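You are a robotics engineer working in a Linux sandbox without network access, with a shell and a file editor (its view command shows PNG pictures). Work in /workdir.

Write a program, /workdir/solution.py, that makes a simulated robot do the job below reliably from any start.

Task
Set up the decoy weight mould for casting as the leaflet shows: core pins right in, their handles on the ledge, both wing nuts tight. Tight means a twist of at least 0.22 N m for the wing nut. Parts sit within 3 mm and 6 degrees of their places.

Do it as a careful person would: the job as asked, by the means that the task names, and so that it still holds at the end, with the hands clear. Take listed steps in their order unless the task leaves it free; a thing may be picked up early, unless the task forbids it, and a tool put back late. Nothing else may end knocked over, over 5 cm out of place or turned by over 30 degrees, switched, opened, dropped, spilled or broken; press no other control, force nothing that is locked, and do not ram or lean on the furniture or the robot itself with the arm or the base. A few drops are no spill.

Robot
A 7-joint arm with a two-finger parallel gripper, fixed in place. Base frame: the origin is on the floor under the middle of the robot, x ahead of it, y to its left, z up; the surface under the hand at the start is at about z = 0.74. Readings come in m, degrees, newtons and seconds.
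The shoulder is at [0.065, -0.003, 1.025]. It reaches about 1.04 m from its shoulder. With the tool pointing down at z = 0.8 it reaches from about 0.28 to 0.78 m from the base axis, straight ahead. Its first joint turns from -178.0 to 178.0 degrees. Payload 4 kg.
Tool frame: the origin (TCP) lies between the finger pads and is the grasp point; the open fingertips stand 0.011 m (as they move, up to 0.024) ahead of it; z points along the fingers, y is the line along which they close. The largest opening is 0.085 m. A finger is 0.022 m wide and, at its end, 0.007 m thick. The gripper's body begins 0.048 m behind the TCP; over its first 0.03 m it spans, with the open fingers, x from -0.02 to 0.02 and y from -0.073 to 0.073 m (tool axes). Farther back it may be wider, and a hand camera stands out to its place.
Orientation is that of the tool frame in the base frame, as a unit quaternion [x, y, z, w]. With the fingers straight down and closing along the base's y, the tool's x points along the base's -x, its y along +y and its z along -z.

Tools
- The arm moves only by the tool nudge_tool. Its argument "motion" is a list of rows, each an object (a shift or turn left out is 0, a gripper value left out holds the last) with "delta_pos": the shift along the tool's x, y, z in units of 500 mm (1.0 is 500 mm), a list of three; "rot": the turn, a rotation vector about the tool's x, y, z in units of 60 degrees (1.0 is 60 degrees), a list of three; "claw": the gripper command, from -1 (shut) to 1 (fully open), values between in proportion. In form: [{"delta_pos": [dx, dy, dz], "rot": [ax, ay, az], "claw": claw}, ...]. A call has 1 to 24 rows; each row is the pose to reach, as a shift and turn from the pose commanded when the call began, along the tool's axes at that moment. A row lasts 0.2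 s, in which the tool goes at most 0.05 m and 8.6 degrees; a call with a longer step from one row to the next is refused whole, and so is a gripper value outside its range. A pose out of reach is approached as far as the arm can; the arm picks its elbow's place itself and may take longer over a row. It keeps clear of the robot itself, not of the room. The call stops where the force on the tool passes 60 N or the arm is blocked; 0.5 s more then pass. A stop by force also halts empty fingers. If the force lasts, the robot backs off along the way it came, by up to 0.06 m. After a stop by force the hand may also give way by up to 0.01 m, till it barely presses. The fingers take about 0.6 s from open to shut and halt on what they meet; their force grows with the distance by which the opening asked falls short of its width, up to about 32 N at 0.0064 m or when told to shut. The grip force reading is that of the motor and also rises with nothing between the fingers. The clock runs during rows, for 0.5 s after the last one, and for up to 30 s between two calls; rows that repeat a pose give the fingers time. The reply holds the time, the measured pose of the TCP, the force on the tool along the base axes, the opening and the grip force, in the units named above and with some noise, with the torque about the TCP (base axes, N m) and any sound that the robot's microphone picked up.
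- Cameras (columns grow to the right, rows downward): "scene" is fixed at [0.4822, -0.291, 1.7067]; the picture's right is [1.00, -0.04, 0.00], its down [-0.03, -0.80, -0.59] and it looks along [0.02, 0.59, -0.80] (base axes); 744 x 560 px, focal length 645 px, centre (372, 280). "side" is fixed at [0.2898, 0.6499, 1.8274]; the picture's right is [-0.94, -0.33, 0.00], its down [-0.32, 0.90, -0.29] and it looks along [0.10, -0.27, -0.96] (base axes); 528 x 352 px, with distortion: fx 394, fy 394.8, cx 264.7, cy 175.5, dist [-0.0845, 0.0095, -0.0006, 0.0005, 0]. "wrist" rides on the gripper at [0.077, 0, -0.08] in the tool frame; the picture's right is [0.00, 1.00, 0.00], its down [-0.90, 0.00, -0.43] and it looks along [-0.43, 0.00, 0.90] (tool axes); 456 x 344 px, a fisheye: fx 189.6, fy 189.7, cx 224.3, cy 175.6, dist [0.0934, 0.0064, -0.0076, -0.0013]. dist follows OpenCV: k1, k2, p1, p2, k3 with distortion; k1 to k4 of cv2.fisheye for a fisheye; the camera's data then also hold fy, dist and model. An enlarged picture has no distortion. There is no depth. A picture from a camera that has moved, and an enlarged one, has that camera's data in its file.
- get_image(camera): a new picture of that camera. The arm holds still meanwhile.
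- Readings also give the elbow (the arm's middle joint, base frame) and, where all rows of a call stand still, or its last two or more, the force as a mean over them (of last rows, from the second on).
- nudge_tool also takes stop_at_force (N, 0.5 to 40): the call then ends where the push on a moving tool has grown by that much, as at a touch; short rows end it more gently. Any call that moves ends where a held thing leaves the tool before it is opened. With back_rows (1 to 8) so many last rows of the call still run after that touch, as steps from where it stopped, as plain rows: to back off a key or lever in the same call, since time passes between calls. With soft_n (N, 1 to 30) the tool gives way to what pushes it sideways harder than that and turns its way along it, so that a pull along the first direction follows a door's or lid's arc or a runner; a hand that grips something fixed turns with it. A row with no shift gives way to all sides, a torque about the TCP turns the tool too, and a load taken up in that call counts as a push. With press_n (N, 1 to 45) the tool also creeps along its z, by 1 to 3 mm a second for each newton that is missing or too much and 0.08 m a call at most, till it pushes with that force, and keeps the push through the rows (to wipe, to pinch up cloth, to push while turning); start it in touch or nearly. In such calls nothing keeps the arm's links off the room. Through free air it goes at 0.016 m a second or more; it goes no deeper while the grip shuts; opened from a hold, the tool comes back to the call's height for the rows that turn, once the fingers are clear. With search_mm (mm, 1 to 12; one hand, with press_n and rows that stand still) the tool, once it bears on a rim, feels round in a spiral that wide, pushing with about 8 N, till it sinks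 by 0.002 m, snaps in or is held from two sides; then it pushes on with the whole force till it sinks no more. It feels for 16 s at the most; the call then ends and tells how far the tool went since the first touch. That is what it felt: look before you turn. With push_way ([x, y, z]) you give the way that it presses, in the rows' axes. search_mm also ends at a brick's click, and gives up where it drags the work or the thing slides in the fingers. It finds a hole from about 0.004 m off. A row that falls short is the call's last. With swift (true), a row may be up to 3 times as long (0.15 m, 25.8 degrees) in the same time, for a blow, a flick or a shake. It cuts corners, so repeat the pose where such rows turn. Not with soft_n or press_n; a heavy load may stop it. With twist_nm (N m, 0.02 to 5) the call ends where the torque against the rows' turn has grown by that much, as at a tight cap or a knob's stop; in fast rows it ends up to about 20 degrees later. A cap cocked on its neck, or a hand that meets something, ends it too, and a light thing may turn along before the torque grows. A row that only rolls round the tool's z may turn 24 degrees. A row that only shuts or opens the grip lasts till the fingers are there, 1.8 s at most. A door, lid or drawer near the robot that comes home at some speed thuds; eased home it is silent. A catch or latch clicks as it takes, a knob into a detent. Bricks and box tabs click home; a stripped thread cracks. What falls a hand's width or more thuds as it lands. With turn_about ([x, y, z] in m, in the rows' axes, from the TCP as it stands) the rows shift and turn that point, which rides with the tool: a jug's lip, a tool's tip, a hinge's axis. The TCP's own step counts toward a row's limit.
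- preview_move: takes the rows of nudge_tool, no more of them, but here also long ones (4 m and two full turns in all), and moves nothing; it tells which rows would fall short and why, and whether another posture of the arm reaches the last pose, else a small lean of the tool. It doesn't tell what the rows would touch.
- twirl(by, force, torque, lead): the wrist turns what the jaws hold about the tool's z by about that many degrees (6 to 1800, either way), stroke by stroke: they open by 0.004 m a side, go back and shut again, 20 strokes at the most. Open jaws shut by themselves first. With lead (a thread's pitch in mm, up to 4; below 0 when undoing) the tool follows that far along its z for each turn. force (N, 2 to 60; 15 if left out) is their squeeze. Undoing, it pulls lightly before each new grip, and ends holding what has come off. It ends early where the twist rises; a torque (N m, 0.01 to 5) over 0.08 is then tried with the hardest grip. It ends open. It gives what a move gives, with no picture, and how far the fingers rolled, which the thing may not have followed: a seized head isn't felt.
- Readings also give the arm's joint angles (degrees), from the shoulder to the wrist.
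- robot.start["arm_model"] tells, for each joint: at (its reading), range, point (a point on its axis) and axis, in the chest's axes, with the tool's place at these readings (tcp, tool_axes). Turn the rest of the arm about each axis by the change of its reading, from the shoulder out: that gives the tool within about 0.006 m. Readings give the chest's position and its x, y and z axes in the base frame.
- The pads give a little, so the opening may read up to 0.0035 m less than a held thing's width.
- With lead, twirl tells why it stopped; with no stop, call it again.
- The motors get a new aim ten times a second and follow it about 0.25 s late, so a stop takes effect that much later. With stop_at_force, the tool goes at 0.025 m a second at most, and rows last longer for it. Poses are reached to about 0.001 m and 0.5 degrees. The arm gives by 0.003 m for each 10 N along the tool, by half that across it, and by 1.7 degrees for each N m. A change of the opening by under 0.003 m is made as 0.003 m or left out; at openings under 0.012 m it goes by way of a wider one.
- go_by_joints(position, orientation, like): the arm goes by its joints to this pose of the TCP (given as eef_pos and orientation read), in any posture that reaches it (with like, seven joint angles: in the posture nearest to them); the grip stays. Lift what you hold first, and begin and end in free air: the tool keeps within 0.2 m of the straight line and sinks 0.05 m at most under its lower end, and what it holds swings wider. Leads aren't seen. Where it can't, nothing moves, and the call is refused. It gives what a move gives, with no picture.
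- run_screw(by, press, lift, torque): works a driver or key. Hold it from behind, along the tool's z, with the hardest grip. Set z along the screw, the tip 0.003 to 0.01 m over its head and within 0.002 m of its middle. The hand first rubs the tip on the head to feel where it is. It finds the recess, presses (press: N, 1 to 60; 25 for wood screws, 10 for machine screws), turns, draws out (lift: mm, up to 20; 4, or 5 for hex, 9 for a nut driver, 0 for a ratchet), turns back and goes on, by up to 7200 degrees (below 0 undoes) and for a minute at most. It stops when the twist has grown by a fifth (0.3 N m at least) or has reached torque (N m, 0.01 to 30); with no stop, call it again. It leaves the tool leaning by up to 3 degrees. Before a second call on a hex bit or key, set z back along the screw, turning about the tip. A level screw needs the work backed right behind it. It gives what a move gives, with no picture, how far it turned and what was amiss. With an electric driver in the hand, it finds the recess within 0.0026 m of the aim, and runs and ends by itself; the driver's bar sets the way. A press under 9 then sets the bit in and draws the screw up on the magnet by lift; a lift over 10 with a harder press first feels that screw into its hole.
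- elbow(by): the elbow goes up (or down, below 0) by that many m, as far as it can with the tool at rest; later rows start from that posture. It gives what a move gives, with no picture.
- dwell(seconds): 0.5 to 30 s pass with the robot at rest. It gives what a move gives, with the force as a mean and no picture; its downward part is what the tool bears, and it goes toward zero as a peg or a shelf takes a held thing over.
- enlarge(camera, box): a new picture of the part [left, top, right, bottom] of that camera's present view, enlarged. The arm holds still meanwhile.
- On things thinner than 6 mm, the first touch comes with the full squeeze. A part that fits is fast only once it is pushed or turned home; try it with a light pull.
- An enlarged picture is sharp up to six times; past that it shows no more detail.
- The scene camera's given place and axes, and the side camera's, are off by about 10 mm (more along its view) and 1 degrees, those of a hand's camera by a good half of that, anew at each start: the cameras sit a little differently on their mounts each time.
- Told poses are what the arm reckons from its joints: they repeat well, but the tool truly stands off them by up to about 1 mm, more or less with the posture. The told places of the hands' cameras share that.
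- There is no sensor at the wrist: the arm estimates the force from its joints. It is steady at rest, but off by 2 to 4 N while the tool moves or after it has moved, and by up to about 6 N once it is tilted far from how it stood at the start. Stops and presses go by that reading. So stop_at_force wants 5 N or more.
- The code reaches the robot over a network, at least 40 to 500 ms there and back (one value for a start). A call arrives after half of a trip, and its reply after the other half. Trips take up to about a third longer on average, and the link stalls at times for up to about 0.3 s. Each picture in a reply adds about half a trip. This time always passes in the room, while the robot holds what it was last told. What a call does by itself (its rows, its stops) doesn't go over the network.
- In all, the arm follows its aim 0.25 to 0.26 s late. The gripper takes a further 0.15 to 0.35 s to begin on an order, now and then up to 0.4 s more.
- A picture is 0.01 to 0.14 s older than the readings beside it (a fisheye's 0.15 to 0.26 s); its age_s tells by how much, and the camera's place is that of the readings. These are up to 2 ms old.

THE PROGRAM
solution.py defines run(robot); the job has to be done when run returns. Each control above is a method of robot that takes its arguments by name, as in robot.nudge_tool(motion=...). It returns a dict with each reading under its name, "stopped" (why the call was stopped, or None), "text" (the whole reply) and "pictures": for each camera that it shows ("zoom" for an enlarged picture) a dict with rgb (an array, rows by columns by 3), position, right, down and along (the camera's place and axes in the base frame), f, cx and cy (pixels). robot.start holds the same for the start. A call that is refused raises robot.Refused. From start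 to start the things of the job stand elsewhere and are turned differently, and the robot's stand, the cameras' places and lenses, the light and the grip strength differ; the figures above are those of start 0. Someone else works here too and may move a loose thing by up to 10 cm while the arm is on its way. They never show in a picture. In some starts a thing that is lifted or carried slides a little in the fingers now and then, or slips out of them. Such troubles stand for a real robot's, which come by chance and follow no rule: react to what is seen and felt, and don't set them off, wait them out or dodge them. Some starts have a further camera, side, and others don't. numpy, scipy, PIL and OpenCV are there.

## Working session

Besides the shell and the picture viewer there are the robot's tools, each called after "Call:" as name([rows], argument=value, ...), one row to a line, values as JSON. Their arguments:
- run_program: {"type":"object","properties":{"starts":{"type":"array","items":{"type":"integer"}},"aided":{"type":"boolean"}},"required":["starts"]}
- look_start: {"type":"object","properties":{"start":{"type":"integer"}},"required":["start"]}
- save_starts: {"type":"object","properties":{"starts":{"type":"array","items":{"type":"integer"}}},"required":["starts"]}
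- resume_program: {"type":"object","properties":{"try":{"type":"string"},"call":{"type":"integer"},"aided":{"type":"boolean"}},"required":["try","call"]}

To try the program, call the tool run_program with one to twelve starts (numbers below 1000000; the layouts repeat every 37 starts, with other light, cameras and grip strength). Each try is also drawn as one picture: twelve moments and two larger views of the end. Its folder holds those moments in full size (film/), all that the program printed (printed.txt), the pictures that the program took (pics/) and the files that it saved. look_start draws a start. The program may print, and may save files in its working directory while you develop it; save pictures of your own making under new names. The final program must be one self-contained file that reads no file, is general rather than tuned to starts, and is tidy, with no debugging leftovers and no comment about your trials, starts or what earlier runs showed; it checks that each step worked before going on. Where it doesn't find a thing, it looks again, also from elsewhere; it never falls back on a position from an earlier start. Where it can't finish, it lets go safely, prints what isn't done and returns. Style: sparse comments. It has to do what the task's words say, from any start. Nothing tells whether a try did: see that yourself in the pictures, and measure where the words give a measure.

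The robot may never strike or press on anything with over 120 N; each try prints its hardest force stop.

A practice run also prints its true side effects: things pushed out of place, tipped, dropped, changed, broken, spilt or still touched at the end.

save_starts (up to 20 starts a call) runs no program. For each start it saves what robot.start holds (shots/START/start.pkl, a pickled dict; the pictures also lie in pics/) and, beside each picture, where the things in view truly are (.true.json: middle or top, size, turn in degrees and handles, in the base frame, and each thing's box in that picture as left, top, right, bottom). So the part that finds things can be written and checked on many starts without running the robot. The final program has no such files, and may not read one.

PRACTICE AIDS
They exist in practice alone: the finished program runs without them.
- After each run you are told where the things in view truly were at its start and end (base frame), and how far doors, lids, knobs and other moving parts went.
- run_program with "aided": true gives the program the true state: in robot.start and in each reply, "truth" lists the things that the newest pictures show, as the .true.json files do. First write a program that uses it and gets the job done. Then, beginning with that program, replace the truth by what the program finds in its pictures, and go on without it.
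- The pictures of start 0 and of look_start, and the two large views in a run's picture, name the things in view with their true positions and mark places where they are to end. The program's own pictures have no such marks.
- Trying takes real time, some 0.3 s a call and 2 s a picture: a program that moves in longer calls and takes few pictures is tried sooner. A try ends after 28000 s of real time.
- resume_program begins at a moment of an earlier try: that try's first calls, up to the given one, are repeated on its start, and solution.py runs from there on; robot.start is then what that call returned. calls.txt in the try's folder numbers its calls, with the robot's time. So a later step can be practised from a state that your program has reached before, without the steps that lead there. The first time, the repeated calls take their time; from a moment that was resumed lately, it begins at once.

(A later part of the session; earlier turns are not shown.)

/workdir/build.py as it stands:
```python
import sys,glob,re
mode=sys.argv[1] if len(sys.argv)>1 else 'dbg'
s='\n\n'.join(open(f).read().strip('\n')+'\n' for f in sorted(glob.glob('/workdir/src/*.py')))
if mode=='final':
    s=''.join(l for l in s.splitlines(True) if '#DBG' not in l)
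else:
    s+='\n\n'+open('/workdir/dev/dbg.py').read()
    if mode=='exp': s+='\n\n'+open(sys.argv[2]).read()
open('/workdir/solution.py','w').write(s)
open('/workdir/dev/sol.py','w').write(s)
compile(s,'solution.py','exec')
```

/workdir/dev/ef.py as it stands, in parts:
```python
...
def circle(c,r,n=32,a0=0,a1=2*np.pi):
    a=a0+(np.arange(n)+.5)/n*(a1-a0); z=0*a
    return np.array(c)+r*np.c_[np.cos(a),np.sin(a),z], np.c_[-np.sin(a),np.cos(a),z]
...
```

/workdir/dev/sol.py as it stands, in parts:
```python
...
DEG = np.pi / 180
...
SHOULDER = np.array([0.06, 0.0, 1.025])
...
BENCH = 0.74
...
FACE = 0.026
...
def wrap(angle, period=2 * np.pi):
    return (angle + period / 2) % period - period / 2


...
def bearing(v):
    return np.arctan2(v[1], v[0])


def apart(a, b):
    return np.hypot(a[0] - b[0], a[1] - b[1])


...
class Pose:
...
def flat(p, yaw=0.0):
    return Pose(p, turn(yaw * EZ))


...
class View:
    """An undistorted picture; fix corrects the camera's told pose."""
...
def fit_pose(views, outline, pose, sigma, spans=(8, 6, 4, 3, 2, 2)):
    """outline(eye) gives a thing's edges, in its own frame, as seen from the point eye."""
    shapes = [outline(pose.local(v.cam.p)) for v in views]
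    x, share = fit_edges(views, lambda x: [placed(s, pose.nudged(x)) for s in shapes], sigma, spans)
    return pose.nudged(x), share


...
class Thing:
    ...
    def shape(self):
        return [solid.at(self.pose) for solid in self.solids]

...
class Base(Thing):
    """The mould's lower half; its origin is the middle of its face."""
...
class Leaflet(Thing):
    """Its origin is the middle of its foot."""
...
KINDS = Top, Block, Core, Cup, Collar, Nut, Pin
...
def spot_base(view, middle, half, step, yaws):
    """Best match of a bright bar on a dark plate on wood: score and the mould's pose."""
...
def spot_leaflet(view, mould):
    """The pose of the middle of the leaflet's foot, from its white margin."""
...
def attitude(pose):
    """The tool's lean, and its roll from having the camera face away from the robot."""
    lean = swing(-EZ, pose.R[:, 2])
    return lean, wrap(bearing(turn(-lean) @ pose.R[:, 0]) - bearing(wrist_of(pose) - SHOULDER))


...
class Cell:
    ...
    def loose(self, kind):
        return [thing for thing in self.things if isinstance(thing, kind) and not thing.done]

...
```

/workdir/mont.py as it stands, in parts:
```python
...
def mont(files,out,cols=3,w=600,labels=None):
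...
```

```bash
cd /workdir && sed -E 's/ t[0-9]+ r[0-9]+\]/]/; s/ to \[[^]]*\]//' runs/015_start5/say.txt | cut -c1-260; tail -5 runs/015_start5/calls.txt | cut -c1-300
```

```text
[c290] rows 3  err [0.3,-0.,0.1] [-0.1,-0.1,0.] F [-3.76,1.77,2.] T [-0.18,-0.43,0.06] w 0.0161 q [-58,83,67,-49]  
[c291] rows 9  err [0.1,1.4,-0.] [0.3,-0.1,-0.] F [-0.6,2.,0.4] T [0.1,0.06,0.2] w 0.0161 q [-41,83,59,-117]  
[c292] rows 3  err [0.2,-1.2,0.] [-0.5,-0.,-0.] F [-0.71,0.83,0.52] T [-0.06,0.03,0.17] w 0.0517 q [-41,83,59,-117]  
[c293] rows 20  err [0.3,0.2,-0.2] [0.2,0.3,0.1] F [-1.,0.6,1.2] T [-0.14,0.06,0.16] w 0.0517 q [-75,82,79,46]  
[c294] rows 3  err [0.5,0.6,-0.2] [0.1,-0.,-0.1] F [-0.27,2.15,0.53] T [-0.01,-0.18,0.14] w 0.0161 q [-75,82,79,46]  
[c295] rows 19 {'twist_nm': 0.4} err [0.8,0.6,-0.2] [0.,-0.3,0.3] F [0.6,2.,1.5] T [-0.02,-0.37,0.28] w 0.0161 q [-40,83,59,-117]  
[c296] rows 3  err [0.1,0.,0.] [0.2,0.1,-0.4] F [-2.12,0.02,1.31] T [-0.08,-0.15,0.21] w 0.0517 q [-40,83,59,-117]  
[c297] rows 14  err [-1.5,-1.,0.2] [-0.2,0.2,0.2] F [-1.5,1.5,2.3] T [-0.14,-0.05,0.16] w 0.0517 q [-75,83,80,46]  
[c298] rows 3  err [2.1,2.,0.7] [0.3,-0.2,-0.] F [2.29,4.4,0.92] T [-0.13,-0.04,0.24] w 0.0156 q [-75,83,79,46]  
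[c299] rows 20 {'twist_nm': 0.4} err [1.1,0.4,0.8] [0.4,-0.3,-0.2] F [4.6,6.7,-0.7] T [-0.1,-0.06,0.14] w 0.0156 q [-42,84,59,-118]  
[c300] rows 3  err [0.,0.,0.1] [0.,0.,-0.1] F [-1.26,1.88,-1.] T [-0.17,0.02,0.08] w 0.0524 q [-42,83,59,-118]  
[c301] rows 10  err [-3.6,-3.,-1.4] [-0.8,0.4,0.2] F [-0.7,2.5,1.5] T [-0.36,0.03,0.26] w 0.0524 q [-75,83,80,45]  
[c302] rows 3  err [4.3,3.9,0.5] [0.6,-0.5,-0.2] F [4.26,7.11,0.64] T [-0.09,-0.37,0.22] w 0.0161 q [-75,82,80,45]  
[c303] rows 20 {'twist_nm': 0.4} err [0.5,1.,-0.3] [0.3,0.,0.3] F [6.,8.2,1.1] T [0.34,-0.44,0.26] w 0.0161 q [-44,83,60,-118]  
[c304] rows 3  err [0.,0.,0.] [-0.,-0.,0.2] F [-2.15,-0.48,1.1] T [0.12,-0.26,0.22] w 0.0528 q [-43,83,60,-118]  
[c305] k 112 tool z 1.45 nut [0.472, 0.348, 0.807] 122 0
[c306] rows 19  err [-4.2,-4.4,-0.4] [-0.9,0.7,-0.2] F [-0.6,2.4,1.4] T [-0.35,0.1,0.1] w 0.0528 q [-76,83,81,45]  
[c307] rows 3  err [5.5,4.3,1.5] [0.8,-0.6,-0.4] F [7.43,9.32,1.16] T [-0.07,-0.26,0.08] w 0.0156 q [-76,82,80,45]  
[c308] rows 19 {'twist_nm': 0.4} err [-0.3,1.6,1.5] [0.2,-0.2,0.2] F [9.1,9.7,-0.5] T [0.28,-0.04,0.31] w 0.0156 q [-43,83,60,-118]  
[c309] rows 3  err [0.,0.,0.] [0.,0.,0.] F [0.08,0.59,-0.54] T [0.02,0.2,0.26] w 0.0524 q [-43,83,60,-118]  
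[c310] rows 13  err [-5.7,-5.8,-2.5] [-1.2,0.8,0.1] F [-0.6,0.4,-0.5] T [0.05,0.08,0.09] w 0.0519 q [-76,83,81,45]  
[c311] rows 3  err [7.2,5.7,1.5] [1.3,-0.7,-0.4] F [7.56,9.27,-0.66] T [0.13,-0.48,0.13] w 0.0161 q [-76,83,80,45]  
[c312] rows 19 {'twist_nm': 0.4} err [-4.8,-2.2,-0.1] [0.5,0.6,74.8] F [-0.9,1.9,0.6] T [-0.07,-0.12,-0.11] w 0.0156 q [-60,84,68,-53] stopped in row 13: the torque grew by the amount asked; the commanded pose is now the measured one 
[c313] stop 113 tool z 0.64 nut [0.472, 0.348, 0.806] -140 0
[c314] rows 4  err [0.1,0.,-0.1] [0.1,-0.,0.2] F [-0.98,1.87,0.38] T [-0.1,-0.16,0.22] w 0.0152 q [-60,84,68,-55]  
[c314] yaw 23.18
[c315] rows 4  err [0.,0.2,0.] [0.,-0.,0.7] F [-0.32,4.97,-0.32] T [-0.08,0.16,0.55] w 0.0152 q [-60,84,68,-56]  
[c315] yaw 21.9
[c316] more 114 tool z 1 nut [0.472, 0.348, 0.806] -140 0
[c317] rows 4  err [0.3,-0.,-0.3] [0.4,0.1,0.4] F [1.3,5.51,1.26] T [0.11,-0.19,0.68] w 0.0156 q [-60,84,68,-58]  
[c317] yaw 20.29
[c318] rows 4  err [0.1,0.,0.] [0.2,0.,0.4] F [2.3,5.26,0.32] T [0.14,0.18,0.67] w 0.0161 q [-60,84,67,-59]  
[c318] yaw 18.65
[c319] more 115 tool z 0.75 nut [0.472, 0.348, 0.806] -140 0
[c320] rows 4  err [0.3,-0.,-0.] [-0.1,-0.1,-0.1] F [2.36,4.43,0.53] T [0.03,0.25,0.75] w 0.0165 q [-59,84,67,-61]  
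[c320] yaw 16.56
[c321] rows 4  err [0.,0.,0.3] [-0.1,-0.,0.2] F [1.35,3.42,0.91] T [0.54,0.09,0.84] w 0.0167 q [-59,84,67,-62]  
[c321] yaw 14.71
[c322] more 116 tool z 1.3 nut [0.472, 0.348, 0.806] -141 0
[c323] rows 4  err [-0.1,0.1,-0.2] [-0.2,-0.2,0.] F [1.8,3.8,0.82] T [0.23,0.32,0.93] w 0.0172 q [-58,84,66,-64]  
[c323] yaw 12.75
[c324] rows 4  err [0.2,0.1,0.] [-0.1,-0.1,0.2] F [-0.15,3.45,-1.07] T [0.03,-0.15,1.03] w 0.0176 q [-58,84,66,-66]  
[c324] yaw 10.91
[c325] more 117 tool z 1.04 nut [0.472, 0.348, 0.806] -142 0
[c326] rows 3  err [0.4,0.2,0.] [-0.1,0.,-0.3] F [-1.65,1.67,-0.03] T [-0.32,-0.18,0.23] w 0.0524 q [-57,84,66,-66]  
[c327] open 118 tool z 1.11 nut [0.472, 0.348, 0.806] -143 0
323 480.9 s nudge_tool
324 482.2 s nudge_tool
325 482.3 s enlarge
326 484.5 s nudge_tool
327 484.6 s enlarge
```

```bash
cd /workdir && ls shots/0 shots/0/pics && python3 - <<'EOF'
import json,glob
d=json.load(open(sorted(glob.glob('shots/0/pics/*scene.true.json'))[0]))
print(type(d), d if not isinstance(d,list) else d[:2])
EOF
cat dev/t_base.py | head -30
```

```text
shots/0:
pics
start.pkl

shots/0/pics:
000_scene.json
000_scene.png
000_scene.true.json
000_side.json
000_side.png
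000_side.true.json
000_wrist.json
000_wrist.png
000_wrist.true.json
<class 'dict'> {'time_s': 0.0, 'things': [{'name': 'guide pin', 'centre': [0.296, 0.581, 0.76], 'size': [0.01, 0.01, 0.032], 'yaw': -44.0, 'tilt': 0, 'foot_top_z': [0.744, 0.776], 'box': [259, 207, 265, 219]}, {'name': 'guide pin', 'centre': [0.368, 0.511, 0.76], 'size': [0.01, 0.01, 0.032], 'yaw': -44.0, 'tilt': 0, 'foot_top_z': [0.744, 0.776], 'box': [294, 232, 301, 244]}, {'name': 'core pin', 'centre': [0.169, 0.59, 0.748], 'size': [0.016, 0.091, 0.016], 'yaw': 38.0, 'tilt': 0, 'foot_top_z': [0.74, 0.756], 'box': [188, 204, 216, 234]}, {'name': 'pouring cup', 'centre': [0.463, 0.556, 0.755], 'size': [0.026, 0.026, 0.03], 'yaw': 3.0, 'tilt': 0, 'foot_top_z': [0.74, 0.77], 'box': [340, 212, 353, 229]}, {'name': 'core pin', 'centre': [0.227, 0.51, 0.748], 'size': [0.016, 0.091, 0.016], 'yaw': 173.0, 'tilt': 0, 'foot_top_z': [0.74, 0.756], 'box': [219, 227, 235, 266]}, {'name': 'pouring cup', 'centre': [0.526, 0.652, 0.755], 'size': [0.026, 0.026, 0.03], 'yaw': -75.0, 'tilt': 0, 'foot_top_z': [0.74, 0.77], 'box': [370, 176, 382, 193]}, {'name': 'core pin', 'centre': [0.271, 0.417, 0.748], 'size': [0.016, 0.091, 0.016], 'yaw': 137.0, 'tilt': 0, 'foot_top_z': [0.74, 0.756], 'box': [226, 266, 265, 301]}, {'name': 'pouring cup', 'centre': [0.605, 0.422, 0.755], 'size': [0.026, 0.026, 0.03], 'yaw': -33.0, 'tilt': 0, 'foot_top_z': [0.74, 0.77], 'box': [418, 262, 432, 279]}, {'name': 'core pin', 'centre': [0.312, 0.344, 0.748], 'size': [0.016, 0.091, 0.016], 'yaw': -45.0, 'tilt': 0, 'foot_top_z': [0.74, 0.756], 'box': [243, 300, 285, 336]}, {'name': 'pouring cup', 'centre': [0.363, 0.696, 0.755], 'size': [0.026, 0.026, 0.03], 'yaw': -158.0, 'tilt': 0, 'foot_top_z': [0.74, 0.77], 'box': [291, 164, 303, 181]}, {'name':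 'mould top', 'centre': [0.839, 0.153, 0.751], 'size': [0.21, 0.052, 0.022], 'yaw': 109.0, 'tilt': 0, 'foot_top_z': [0.74, 0.762], 'box': [535, 339, 636, 465]}, {'name': 'brass collar', 'centre': [0.66, 0.397, 0.744], 'size': [0.022, 0.022, 0.008], 'yaw': -163.0, 'tilt': 0, 'foot_top_z': [0.74, 0.748], 'box': [449, 279, 461, 291]}, {'name': 'brass collar', 'centre': [0.557, 0.098, 0.744], 'size': [0.022, 0.022, 0.008], 'yaw': -126.0, 'tilt': 0, 'foot_top_z': [0.74, 0.748], 'box': [406, 434, 420, 449]}, {'name': 'wing nut', 'centre': [0.583, 0.164, 0.75], 'size': [0.04, 0.017, 0.02], 'yaw': -171.0, 'tilt': 0, 'foot_top_z': [0.74, 0.76], 'box': [414, 395, 438, 408]}, {'name': 'wing nut', 'centre': [0.645, 0.013, 0.75], 'size': [0.04, 0.017, 0.02], 'yaw': 89.0, 'tilt': 0, 'foot_top_z': [0.74, 0.76], 'box': [470, 476, 482, 503]}, {'name': 'pin block', 'centre': [0.347, 0.562, 0.746], 'size': [0.2, 0.085, 0.013], 'yaw': -44.0, 'tilt': 0, 'foot_top_z': [0.74, 0.753], 'box': [239, 188, 339, 265]}]}
from tools import *
import time
out={}
for i in range(20):
    s=pickle.load(open(f'/workdir/shots/{i}/start.pkl','rb')); v=View(s['pictures']['scene']); t=time.time()
    sc,pose=spot_base(v,[.3,0,BENCH+.02],.75,.005,np.arange(0,360,7.5)*DEG)
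    d=pose.p-SHOULDER
    print(i,round(sc,2),pose.p.round(3),round(bearing(pose.R[:,0])/DEG),'r',np.hypot(*d[:2]).round(3),'studs',[np.hypot(*(q-SHOULDER)[:2]).round(3) for q in pose(STUDS)],round(wrap(bearing(pose.R[:,1])-bearing(d))/DEG),round(time.time()-t,1))
```

```bash
cd /workdir && python3 build.py && cat > dev/mklay.py <<'EOF'
from tools import *
import json
out={}
for i in range(20):
    s=pickle.load(open(f'/workdir/shots/{i}/start.pkl','rb')); v=View(s['pictures']['scene'])
    sc,pose=spot_base(v,[.3,0,BENCH+FACE],.75,.005,np.arange(0,360,7.5)*DEG)
    b=Base(pose); pose,_=fit_pose([v],b.outline,pose,[.005,.005,0,0,0,.08],(4,3,2,2))
    sc2,foot=spot_leaflet(v,pose)
    T={}
    for f in glob.glob(f'/workdir/shots/{i}/pics/*.true.json'):
        for u in json.load(open(f))['things']: T[u['name'],tuple(u['centre'])]=u
    out[i]=dict(base=(pose.p,pose.R),foot=(foot.p,foot.R),things=list(T.values()))
pickle.dump(out,open('/workdir/dev/layouts.pkl','wb'))
EOF
cd dev && python3 mklay.py && cat > fake.py <<'EOF'
from tools import *
LAY=pickle.load(open('/workdir/dev/layouts.pkl','rb'))
def fake(i,cls=None):
    c=object.__new__(cls or Handler); L=LAY[i]
    c.bench=BENCH; c.base=Base(Pose(*L['base'])); c.leaflet=Leaflet(Pose(*L['foot'])); c.base.done=c.leaflet.done=True
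    c.things=[c.base,c.leaflet]; c.held=c.hold=None; c.spots=np.zeros((0,3))
    K={k.name:k for k in KINDS}
    for u in L['things']:
        k=K.get(u['name'])
        if k is None: continue
        p=flat([*u['centre'][:2],u['foot_top_z'][0]],u['yaw']*DEG)
        if k is Core: p=p*Pose([0,-.0275,0])
        c.things.append(k(p,0,1.5))
    return c
def draw(c,extra=(),S=500):
    im=np.full((int(1.5*S),int(1.4*S),3),235,np.uint8); f=lambda p:(int((p[0]+.3)*S),int((1.0-p[1])*S))
    for r in (.3,.72): cv2.circle(im,f(SHOULDER),int(r*S),(180,180,180),1)
    for t in c.things:
        col={Top:(0,0,255),Base:(0,0,0),Leaflet:(0,160,0),Block:(200,200,100)}.get(type(t),(200,0,0))
        for s in t.shape()[:3 if not isinstance(t,Leaflet) else 1]:
            P=s.pose(np.array(list(itertools.product(*[(-h,h) for h in s.half]))))
            cv2.polylines(im,[cv2.convexHull(np.array([f(p) for p in P]))],True,col,1)
    for pose in extra:
        cv2.polylines(im,[np.array([f(p) for p in pose(np.array([[.105,.026,0],[-.105,.026,0],[-.105,-.026,0],[.105,-.026,0]]))])],True,(255,0,255),1)
    return im
if __name__=='__main__':
    ims=[]
    for i in range(20):
        c=fake(i); t=c.loose(Top)
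        if not t: print(i,'no top'); continue
        t=t[0]; M=c.base.pose; d=t.pose.p-SHOULDER
        plan=c.plan(t,[M*flat([0,0,0],a*DEG) for a in (0,180)],.046)
        print(i,'r %.3f'%np.hypot(*d[:2]),'angle from radial %.0f'%(wrap(bearing(t.pose.R[:,0])-bearing(d),np.pi)/DEG),'mould r %.3f'%apart(M.p,SHOULDER),'ang %.0f'%(wrap(bearing(M.R[:,0])-bearing(M.p-SHOULDER),np.pi)/DEG),'lean %.0f'%(np.linalg.norm(attitude(plan[0])[0])/DEG) if plan else 'NONE')
        if not plan: ims.append((i,draw(c)))
    mont.mont([a[1] for a in ims],'/workdir/m1.png',4,460,labels=[str(a[0]) for a in ims])
EOF
python3 fake.py
```

```text
0 r 0.794 angle from radial -82 mould r 0.598 ang -81 NONE
1 r 0.764 angle from radial -67 mould r 0.636 ang -75 lean 30
2 r 0.760 angle from radial 46 mould r 0.496 ang -77 lean 13
3 r 0.803 angle from radial 43 mould r 0.618 ang -79 lean 24
4 r 0.825 angle from radial 30 mould r 0.551 ang -70 lean 24
5 r 0.664 angle from radial -31 mould r 0.566 ang -68 lean 0
6 r 0.571 angle from radial 29 mould r 0.565 ang 89 lean 0
7 r 0.764 angle from radial -85 mould r 0.553 ang -71 NONE
8 r 0.905 angle from radial 86 mould r 0.598 ang -67 NONE
9 r 0.911 angle from radial 7 mould r 0.706 ang -70 lean 37
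10 r 0.712 angle from radial 19 mould r 0.592 ang -83 lean 0
11 r 0.790 angle from radial 41 mould r 0.563 ang -66 lean 18
12 r 0.789 angle from radial 19 mould r 0.645 ang -81 lean 18
13 r 0.898 angle from radial -61 mould r 0.684 ang -73 NONE
14 r 0.797 angle from radial -73 mould r 0.561 ang -76 NONE
15 r 0.830 angle from radial 86 mould r 0.520 ang -63 NONE
16 r 0.533 angle from radial -46 mould r 0.654 ang -76 lean 0
17 r 0.741 angle from radial -60 mould r 0.591 ang -77 lean 13
18 r 0.720 angle from radial -61 mould r 0.465 ang -74 lean 4
19 r 0.839 angle from radial 28 mould r 0.583 ang -76 lean 30
```

View /workdir/m1.png

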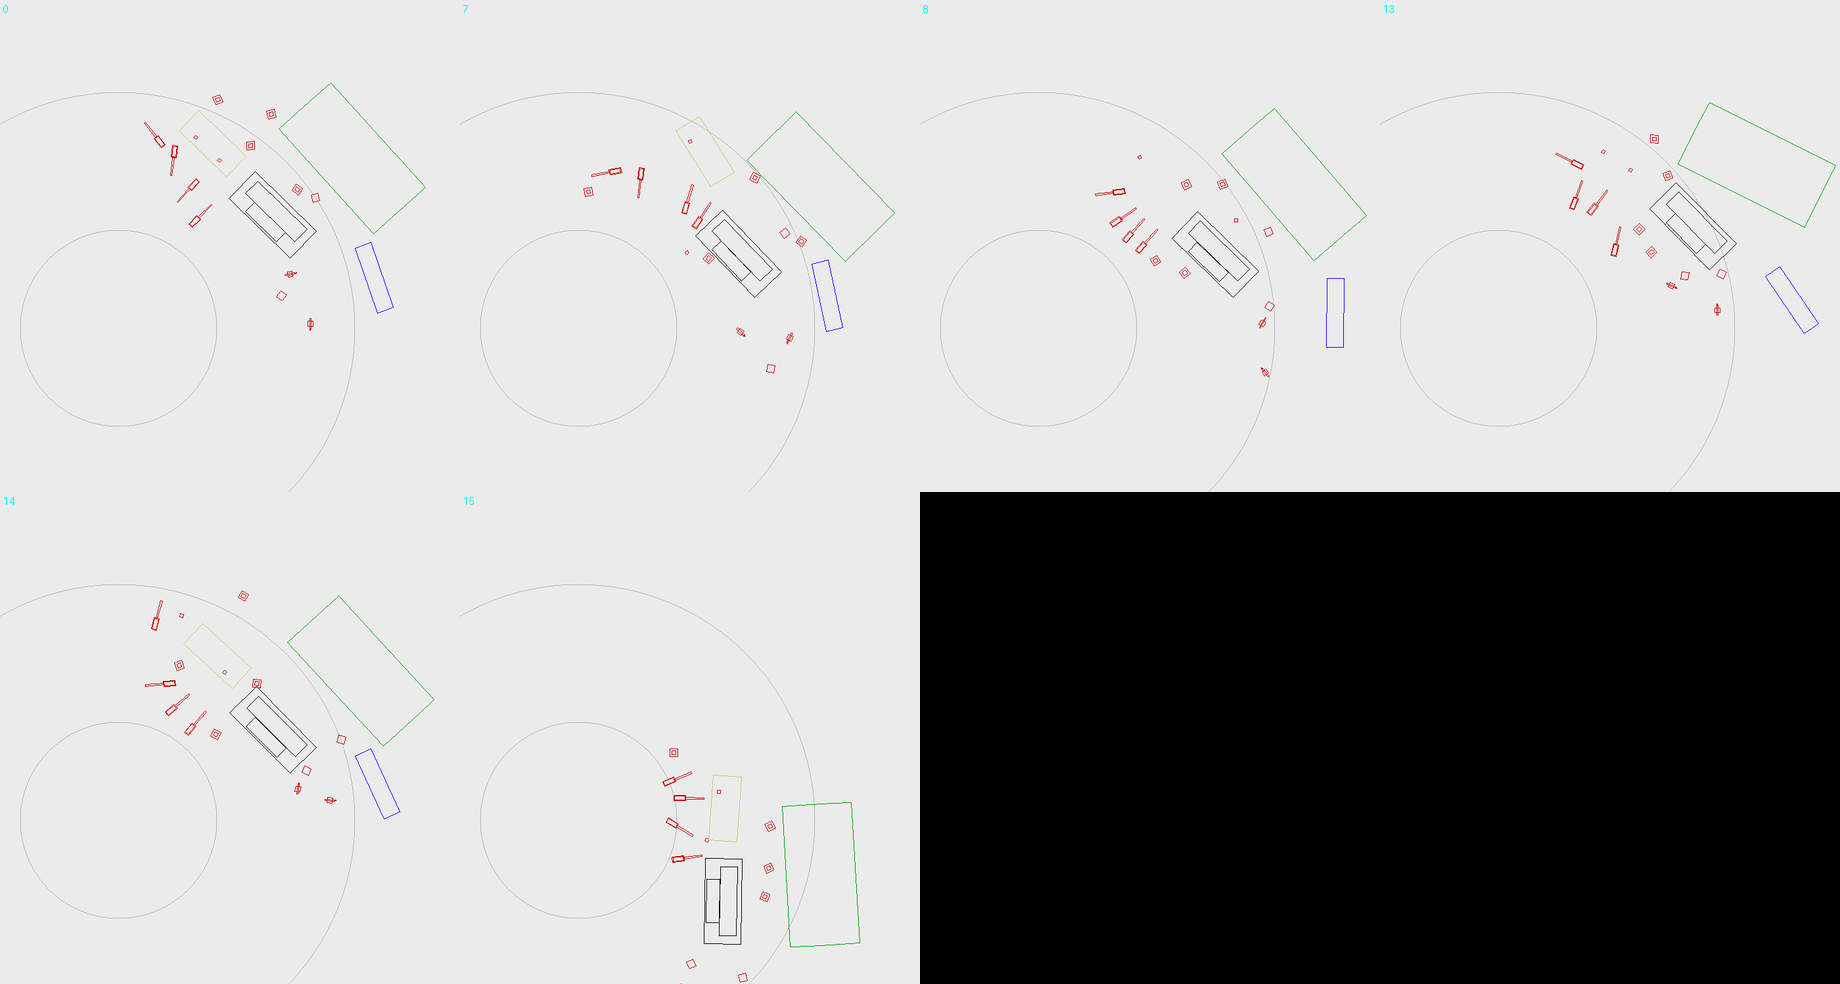

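```bash
cd /workdir && grep -E 'in hand|down|after|sight|plan' runs/010_start5/say.txt | sed -E 's/ t[0-9]+ r[0-9]+\]/]/' | cut -c1-170
```

```text
[c31] plan guide pin lean 0 slack 0.018 cost 0.7559
[c37] in hand 16 guide pin [-0.26,0.1,-0.14] [0.8,-0.3,0.] 0.5329 ('truth', [-0.1, 1.1, 0.9], -4.0, 1)
[c39] in hand 17 guide pin [-0.15,-0.05,0.05] [0.7,-0.2,0.] 0.4638 ('truth', [0.5, 0.8, 0.5], -4.0, 1)
[c41] in hand 18 guide pin [-0.38,-0.06,-0.23] [0.6,-0.2,0.] 0.5554 ('truth', [-0.0, 1.1, 1.0], -18.0, 1)
[c42] sight 19 [0.03,0.25,-0.12,0.65,0.27,0.45] 0.8513
[c44] down [0.17,0.04,-0.61]
[c47] after 20 ('truth', [0.3, 1.4, 0.9], -18.0, 0)
[c49] plan guide pin lean 0 slack 0.018 cost 0.881
[c55] in hand 23 guide pin [0.21,0.17,0.51] [0.,1.,-0.] 0.5176 ('truth', [-0.4, 0.5, -0.6], -45.0, 1)
[c57] in hand 24 guide pin [-0.66,-0.2,0.94] [0.6,-0.6,0.] 0.5194 ('truth', [0.1, 0.3, -0.8], -45.0, 1)
[c59] in hand 25 guide pin [-0.87,-0.03,1.09] [0.4,-0.3,0.] 0.5 ('truth', [-0.3, 1.1, -0.2], -75.0, 1)
[c60] sight 26 [-0.69,-0.64,0.17,-0.12,-0.83,-0.3] 0.6793
[c62] down [-0.38,-0.52,0.59]
[c65] after 27 ('truth', [-0.0, 0.9, -0.4], -75.0, 0)
[c67] plan core pin lean 0 slack 0.018 cost 1.181
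[c73] in hand 30 core pin [-0.29,-0.,0.03] [0.,-0.1,-0.2] 0.7403 ('truth', [-0.1, 0.4, -0.1], -126.0, 0)
[c75] in hand 31 core pin [-0.38,-0.37,0.01] [-0.,-0.2,-0.2] 0.708 ('truth', [-0.8, 1.0, -0.0], -126.0, 0)
[c77] in hand 32 core pin [-0.18,-0.08,-0.13] [0.,-0.1,-0.1] 0.7689 ('truth', [-0.1, 0.8, 0.2], -45.0, 1)
[c78] sight 33 [-0.11,0.29,0.07,0.79,0.08,0.01] 0.6652
[c80] down [-0.58,0.6,0.32]
[c83] after 34 ('truth', [-0.3, 0.3, -0.2], -45.0, 0)
[c85] plan core pin lean 0 slack 0.018 cost 0.9256
[c91] in hand 37 core pin [-0.23,0.11,0.72] [0.1,0.4,-0.5] 0.7676 ('truth', [0.3, -0.2, -0.5], -41.0, 0)
[c93] in hand 38 core pin [-0.24,0.26,0.93] [0.1,0.1,-0.5] 0.6847 ('truth', [-0.5, 0.5, -0.7], -41.0, 0)
[c95] in hand 39 core pin [-0.45,-0.2,0.88] [0.,0.4,-0.4] 0.6505 ('truth', [-0.1, 0.1, -0.6], -45.0, 0)
[c96] sight 40 [-0.46,0.13,-0.01,0.42,-0.18,0.23] 0.5918
[c98] down [-0.27,0.13,0.88]
[c101] after 41 ('truth', [0.1, 0.2, -0.7], -44.0, 0)
[c103] plan core pin lean 0 slack 0.018 cost 1.118
[c109] in hand 44 core pin [0.15,-0.07,-0.19] [0.1,0.3,-0.5] 0.7296 ('truth', [-0.0, 0.3, 0.5], -44.0, 0)
[c111] in hand 45 core pin [0.13,0.36,-0.14] [0.2,0.4,-0.5] 0.7141 ('truth', [0.2, 0.2, 0.5], -44.0, 0)
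[c113] in hand 46 core pin [0.61,-0.02,-0.09] [0.,0.4,-0.3] 0.665 ('truth', [-0.1, 1.2, 0.6], -45.0, 0)
[c114] sight 47 [-0.2,0.09,-0.21,0.55,0.1,-0.04] 0.6632
[c116] down [-0.37,-0.33,-0.18]
[c119] after 48 ('truth', [-0.4, 1.0, 0.5], -45.0, 0)
[c121] plan core pin lean -18 slack 0.018 cost 2.292
[c127] in hand 51 core pin [0.35,0.01,0.04] [-0.1,0.5,-0.5] 0.76 ('truth', [-0.4, 0.4, -0.1], 145.0, 0)
[c129] in hand 52 core pin [0.36,0.05,-0.13] [-0.1,0.4,-0.5] 0.7505 ('truth', [-0.2, 1.0, -0.3], 145.0, 0)
[c132] in hand 53 core pin [0.45,0.12,0.25] [-0.,0.5,-0.4] 0.6986 ('truth', [0.1, 1.0, -0.2], -44.0, 0)
[c133] sight 54 [-0.29,-0.03,-0.91,1.38,-0.37,2.2] 0.6564
[c135] down [0.26,0.4,0.33]
[c138] after 55 ('truth', [-0.2, 0.5, -0.3], -45.0, 0)
[c140] plan mould top lean 0 slack 0.018 cost 1.275
[c146] in hand 58 mould top [-0.82,-0.09,0.18] [0.,0.1,-0.4] 0.8228 ('truth', [-0.7, 1.1, 0.0], 152.0, 0)
[c148] in hand 59 mould top [-0.88,-0.04,0.36] [0.,0.2,-0.4] 0.8101 ('truth', [-0.6, 1.3, -0.5], 152.0, 0)
[c150] in hand 60 mould top [-0.99,0.11,0.45] [0.,0.1,-0.4] 0.8101 ('truth', [-0.4, 0.6, -0.1], 136.0, 0)
[c151] sight 61 [-0.14,-0.09,-0.57,0.13,0.02,0.25] 0.4011
[c153] down [-0.73,-0.04,0.12]
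[c156] after 62 ('truth', [-1.0, 1.0, 0.1], 136.0, 0)
[c158] plan brass collar lean 0 slack 0.018 cost 1.792
[c164] in hand 65 brass collar [-0.94,0.07,0.88] [0.1,0.3,0.] 0.4805 ('truth', [0.1, 0.6, 0.2], 16.0, 0)
[c166] in hand 66 brass collar [-0.27,0.05,0.18] [0.1,-2.2,0.] 0.4805 ('truth', [-0.4, 0.3, 0.1], 16.0, 0)
[c168] in hand 67 brass collar [-0.42,0.02,0.33] [-0.1,-0.,-0.] 0.4524 ('truth', [0.4, 1.0, 0.8], 46.0, 0)
[c169] sight 68 [0.19,0.29,-0.16,0.52,0.6,2.73] 0.688
[c171] down [0.99,0.15,-0.26]
[c174] after 69 ('truth', [0.3, 0.4, 0.5], 47.0, 0)
[c176] plan brass collar lean 4 slack 0.018 cost 3.531
[c182] in hand 72 brass collar [-0.53,0.15,0.49] [-0.,0.1,-0.] 0.5 ('truth', [0.3, 1.0, 0.6], 22.0, 0)
[c184] in hand 73 brass collar [-0.17,0.29,-0.43] [0.1,-1.8,0.] 0.5558 ('truth', [0.5, 0.4, 0.6], 22.0, 0)
[c186] in hand 74 brass collar [0.19,-0.04,-0.5] [-0.,2.8,-0.] 0.5225 ('truth', [0.0, 1.2, 0.7], 68.0, 0)
[c187] sight 75 [-0.25,-0.68,-0.28,1.07,0.03,1.12] 0.5693
[c189] down [-0.93,-0.1,-0.63]
[c192] after 76 ('truth', [-0.5, 0.8, 0.8], 68.0, 0)
[c194] plan pouring cup lean 0 slack 0.018 cost 0.328
[c200] in hand 79 pouring cup [-0.62,-0.05,0.61] [-0.,-0.,-0.] 0.5917 ('truth', [-0.4, 1.1, -0.5], -166.0, 0)
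[c202] in hand 80 pouring cup [-0.61,0.02,0.79] [-0.1,-0.,-0.] 0.6316 ('truth', [-0.1, 0.5, -0.6], -166.0, 0)
[c204] in hand 81 pouring cup [0.13,0.33,0.93] [-0.2,0.3,-0.] 0.6149 ('truth', [-0.3, 0.9, -1.0], -165.0, 0)
[c205] sight 82 [-0.09,-0.08,-0.2,0.85,0.49,3.35] 0.6243
[c207] down [0.1,-1.17,0.22]
[c210] after 83 ('truth', [-0.2, 1.5, -1.0], -171.0, 0)
[c212] plan pouring cup lean 0 slack 0.018 cost 0.5638
[c218] in hand 86 pouring cup [-0.44,-0.1,0.04] [0.5,0.,0.] 0.5949 ('truth', [-0.1, 0.2, 0.2], -72.0, 1)
[c220] in hand 87 pouring cup [-0.23,0.04,0.47] [0.6,0.1,0.] 0.6321 ('truth', [0.0, 1.0, 0.0], -72.0, 1)
[c222] in hand 88 pouring cup [-0.33,-0.11,0.04] [0.6,0.,0.] 0.5567 ('truth', [-0.3, 0.2, 0.0], -161.0, 1)
[c223] sight 89 [-0.19,0.33,-0.33,-0.5,0.02,3.48] 0.5193
[c225] down [0.13,-0.15,-0.69]
[c228] after 90 ('truth', [0.2, 0.8, -0.1], -161.0, 0)
[c230] plan wing nut lean 0 slack 0.018 cost 1.395
[c236] in hand 93 wing nut [-0.48,0.18,0.84] [-0.3,-0.1,0.] 0.6047 ('truth', [-0.8, 1.0, -0.7], -122.0, 0)
[c238] in hand 94 wing nut [-0.46,-0.01,0.41] [-0.3,-0.2,0.1] 0.5889 ('truth', [-0.2, 0.4, 0.0], -122.0, 0)
[c240] in hand 95 wing nut [-0.51,-0.1,0.69] [0.2,0.1,-0.6] 0.5361 ('truth', [-0.4, 0.2, -1.0], -135.0, 0)
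[c241] sight 96 [0.12,0.12,0.19,2.05,0.52,0.95] 0.612
[c243] down [0.92,0.23,8.64]
```

```bash
cd /workdir && grep -E 'rows' runs/010_start5/say.txt | sed -E 's/ t[0-9]+ r[0-9]+\]/]/' | awk '{for(i=1;i<=NF;i++) if($i=="q") printf "%s%s ", $1,$(i+1)}' | fold -w 4000 | cut -c1-3600; echo; grep -E 'fix|base' runs/010_start5/say.txt | cut -c1-200
```

```text
[c3][12,77,67,6] [c5][30,80,63,-66] [c7][-11,78,60,77] [c9][10,89,53,7] [c11][12,105,49,6] [c12][12,105,49,6] [c14][13,106,58,5] [c16][11,59,78,5] [c18][13,20,98,3] [c20][18,83,68,8] [c22][-5,108,58,-1] [c24][0,61,77,0] [c26][-4,39,88,-2] [c28][-9,90,64,-4] [c30][1,101,46,1] [c32][4,94,46,-3] [c34][3,95,44,-3] [c35][3,96,41,-2] [c36][3,96,41,-2] [c38][3,95,46,-3] [c40][8,81,53,-2] [c43][7,81,52,-2] [c44][7,81,51,-2] [c45][7,82,50,-2] [c46][7,80,55,-2] [c48][0,83,56,0] [c50][1,76,57,-3] [c52][1,77,54,-3] [c53][1,78,51,-3] [c54][1,78,51,-3] [c56][1,76,56,-3] [c58][7,79,54,12] [c61][7,79,53,12] [c62][6,80,51,12] [c63][6,80,51,12] [c64][6,79,56,12] [c66][4,131,31,3] [c68][23,127,28,-46] [c70][20,128,25,-44] [c71][16,128,20,-41] [c72][17,128,21,-42] [c74][23,127,28,-46] [c76][0,94,44,12] [c79][1,94,43,11] [c80][0,95,42,11] [c81][0,94,42,12] [c82][2,93,47,12] [c84][-4,127,32,-3] [c86][0,122,29,-12] [c88][0,123,25,-11] [c89][0,124,21,-11] [c90][0,124,21,-12] [c92][0,122,28,-12] [c94][2,93,44,16] [c97][2,93,44,16] [c98][2,93,43,16] [c99][2,93,43,16] [c100][2,92,48,16] [c102][-8,124,34,-6] [c104][2,119,31,-26] [c106][2,120,27,-27] [c107][2,121,23,-26] [c108][2,121,23,-26] [c110][2,119,30,-27] [c112][2,91,45,20] [c115][2,91,45,20] [c116][2,91,44,20] [c117][2,91,44,20] [c118][2,90,49,20] [c120][-4,102,44,-3] [c122][-1,74,71,-14] [c124][-1,75,70,-14] [c125][-2,75,68,-14] [c126][-2,75,68,-14] [c128][0,74,72,-14] [c130][37,102,42,-98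] [c131][33,109,33,-99] [c134][32,109,33,-99] [c135][31,110,31,-96] [c136][31,110,31,-96] [c137][36,108,35,-104] [c139][16,56,74,7] [c141][21,49,72,-21] [c143][21,50,70,-21] [c144][20,51,67,-21] [c145][21,51,67,-21] [c147][21,50,71,-22] [c149][26,80,59,-59] [c152][26,81,58,-59] [c153][24,82,53,-58] [c154][24,82,53,-58] [c155][26,81,58,-59] [c157][8,106,43,6] [c159][8,100,41,4] [c161][8,100,39,4] [c162][7,100,36,5] [c163][7,100,36,5] [c165][7,99,42,4] [c167][1,84,54,6] [c170][1,84,53,6] [c171][1,84,51,6] [c172][1,84,51,6] [c173][1,82,56,6] [c175][10,100,46,7] [c177][7,98,38,12] [c179][7,99,36,12] [c180][6,99,33,13] [c181][6,99,34,13] [c183][7,98,39,12] [c185][-4,77,54,39] [c188][-4,76,54,39] [c189][-4,78,51,39] [c190][-4,78,51,39] [c191][-4,76,56,39] [c193][5,62,66,2] [c195][5,51,70,0] [c197][5,51,68,0] [c198][5,53,65,0] [c199][5,53,65,0] [c201][5,51,70,0] [c203][4,81,54,1] [c206][4,81,54,1] [c207][5,82,53,2] [c208][5,82,53,2] [c209][5,80,58,1] [c211][-4,99,47,-2] [c213][-3,92,47,-2] [c215][-3,93,45,-2] [c216][-3,94,42,-2] [c217][-3,94,42,-2] [c219][-2,93,47,-1] [c221][19,80,57,-46] [c224][19,80,56,-46] [c225][19,80,56,-46] [c226][19,80,56,-46] [c227][20,78,61,-47] [c229][11,116,38,9] [c231][-5,110,36,53] [c233][-4,112,32,51] [c234][-4,112,29,50] [c235][-4,112,29,50] [c237][-5,110,36,51] [c239][-1,84,53,4] [c242][-1,83,53,5] [c243][-1,84,53,5] 

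[c2 t7 r5] base 0.5543 [0.56,0.265,0.766]
[c4 t11 r9] base view [0.9, 0.88, 0.88] [0.5396,0.2827,0.7674]
[c6 t15 r12] base view [0.87, 0.89, 0.88] [0.5366,0.2819,0.7662]
[c8 t20 r15] base view [0.82, 0.88, 0.86] [0.538,0.2822,0.7663]
[c10 t24 r18] base view [0.89, 0.88, 0.89] [0.5374,0.2826,0.7657]
[c13 t27 r20] fix 0.9659 [-1.4,-1.2,1.6,-8.6,3.4,-8.6,-22.3,17.1,-0.2,0.,-0.5,-80.9]
```

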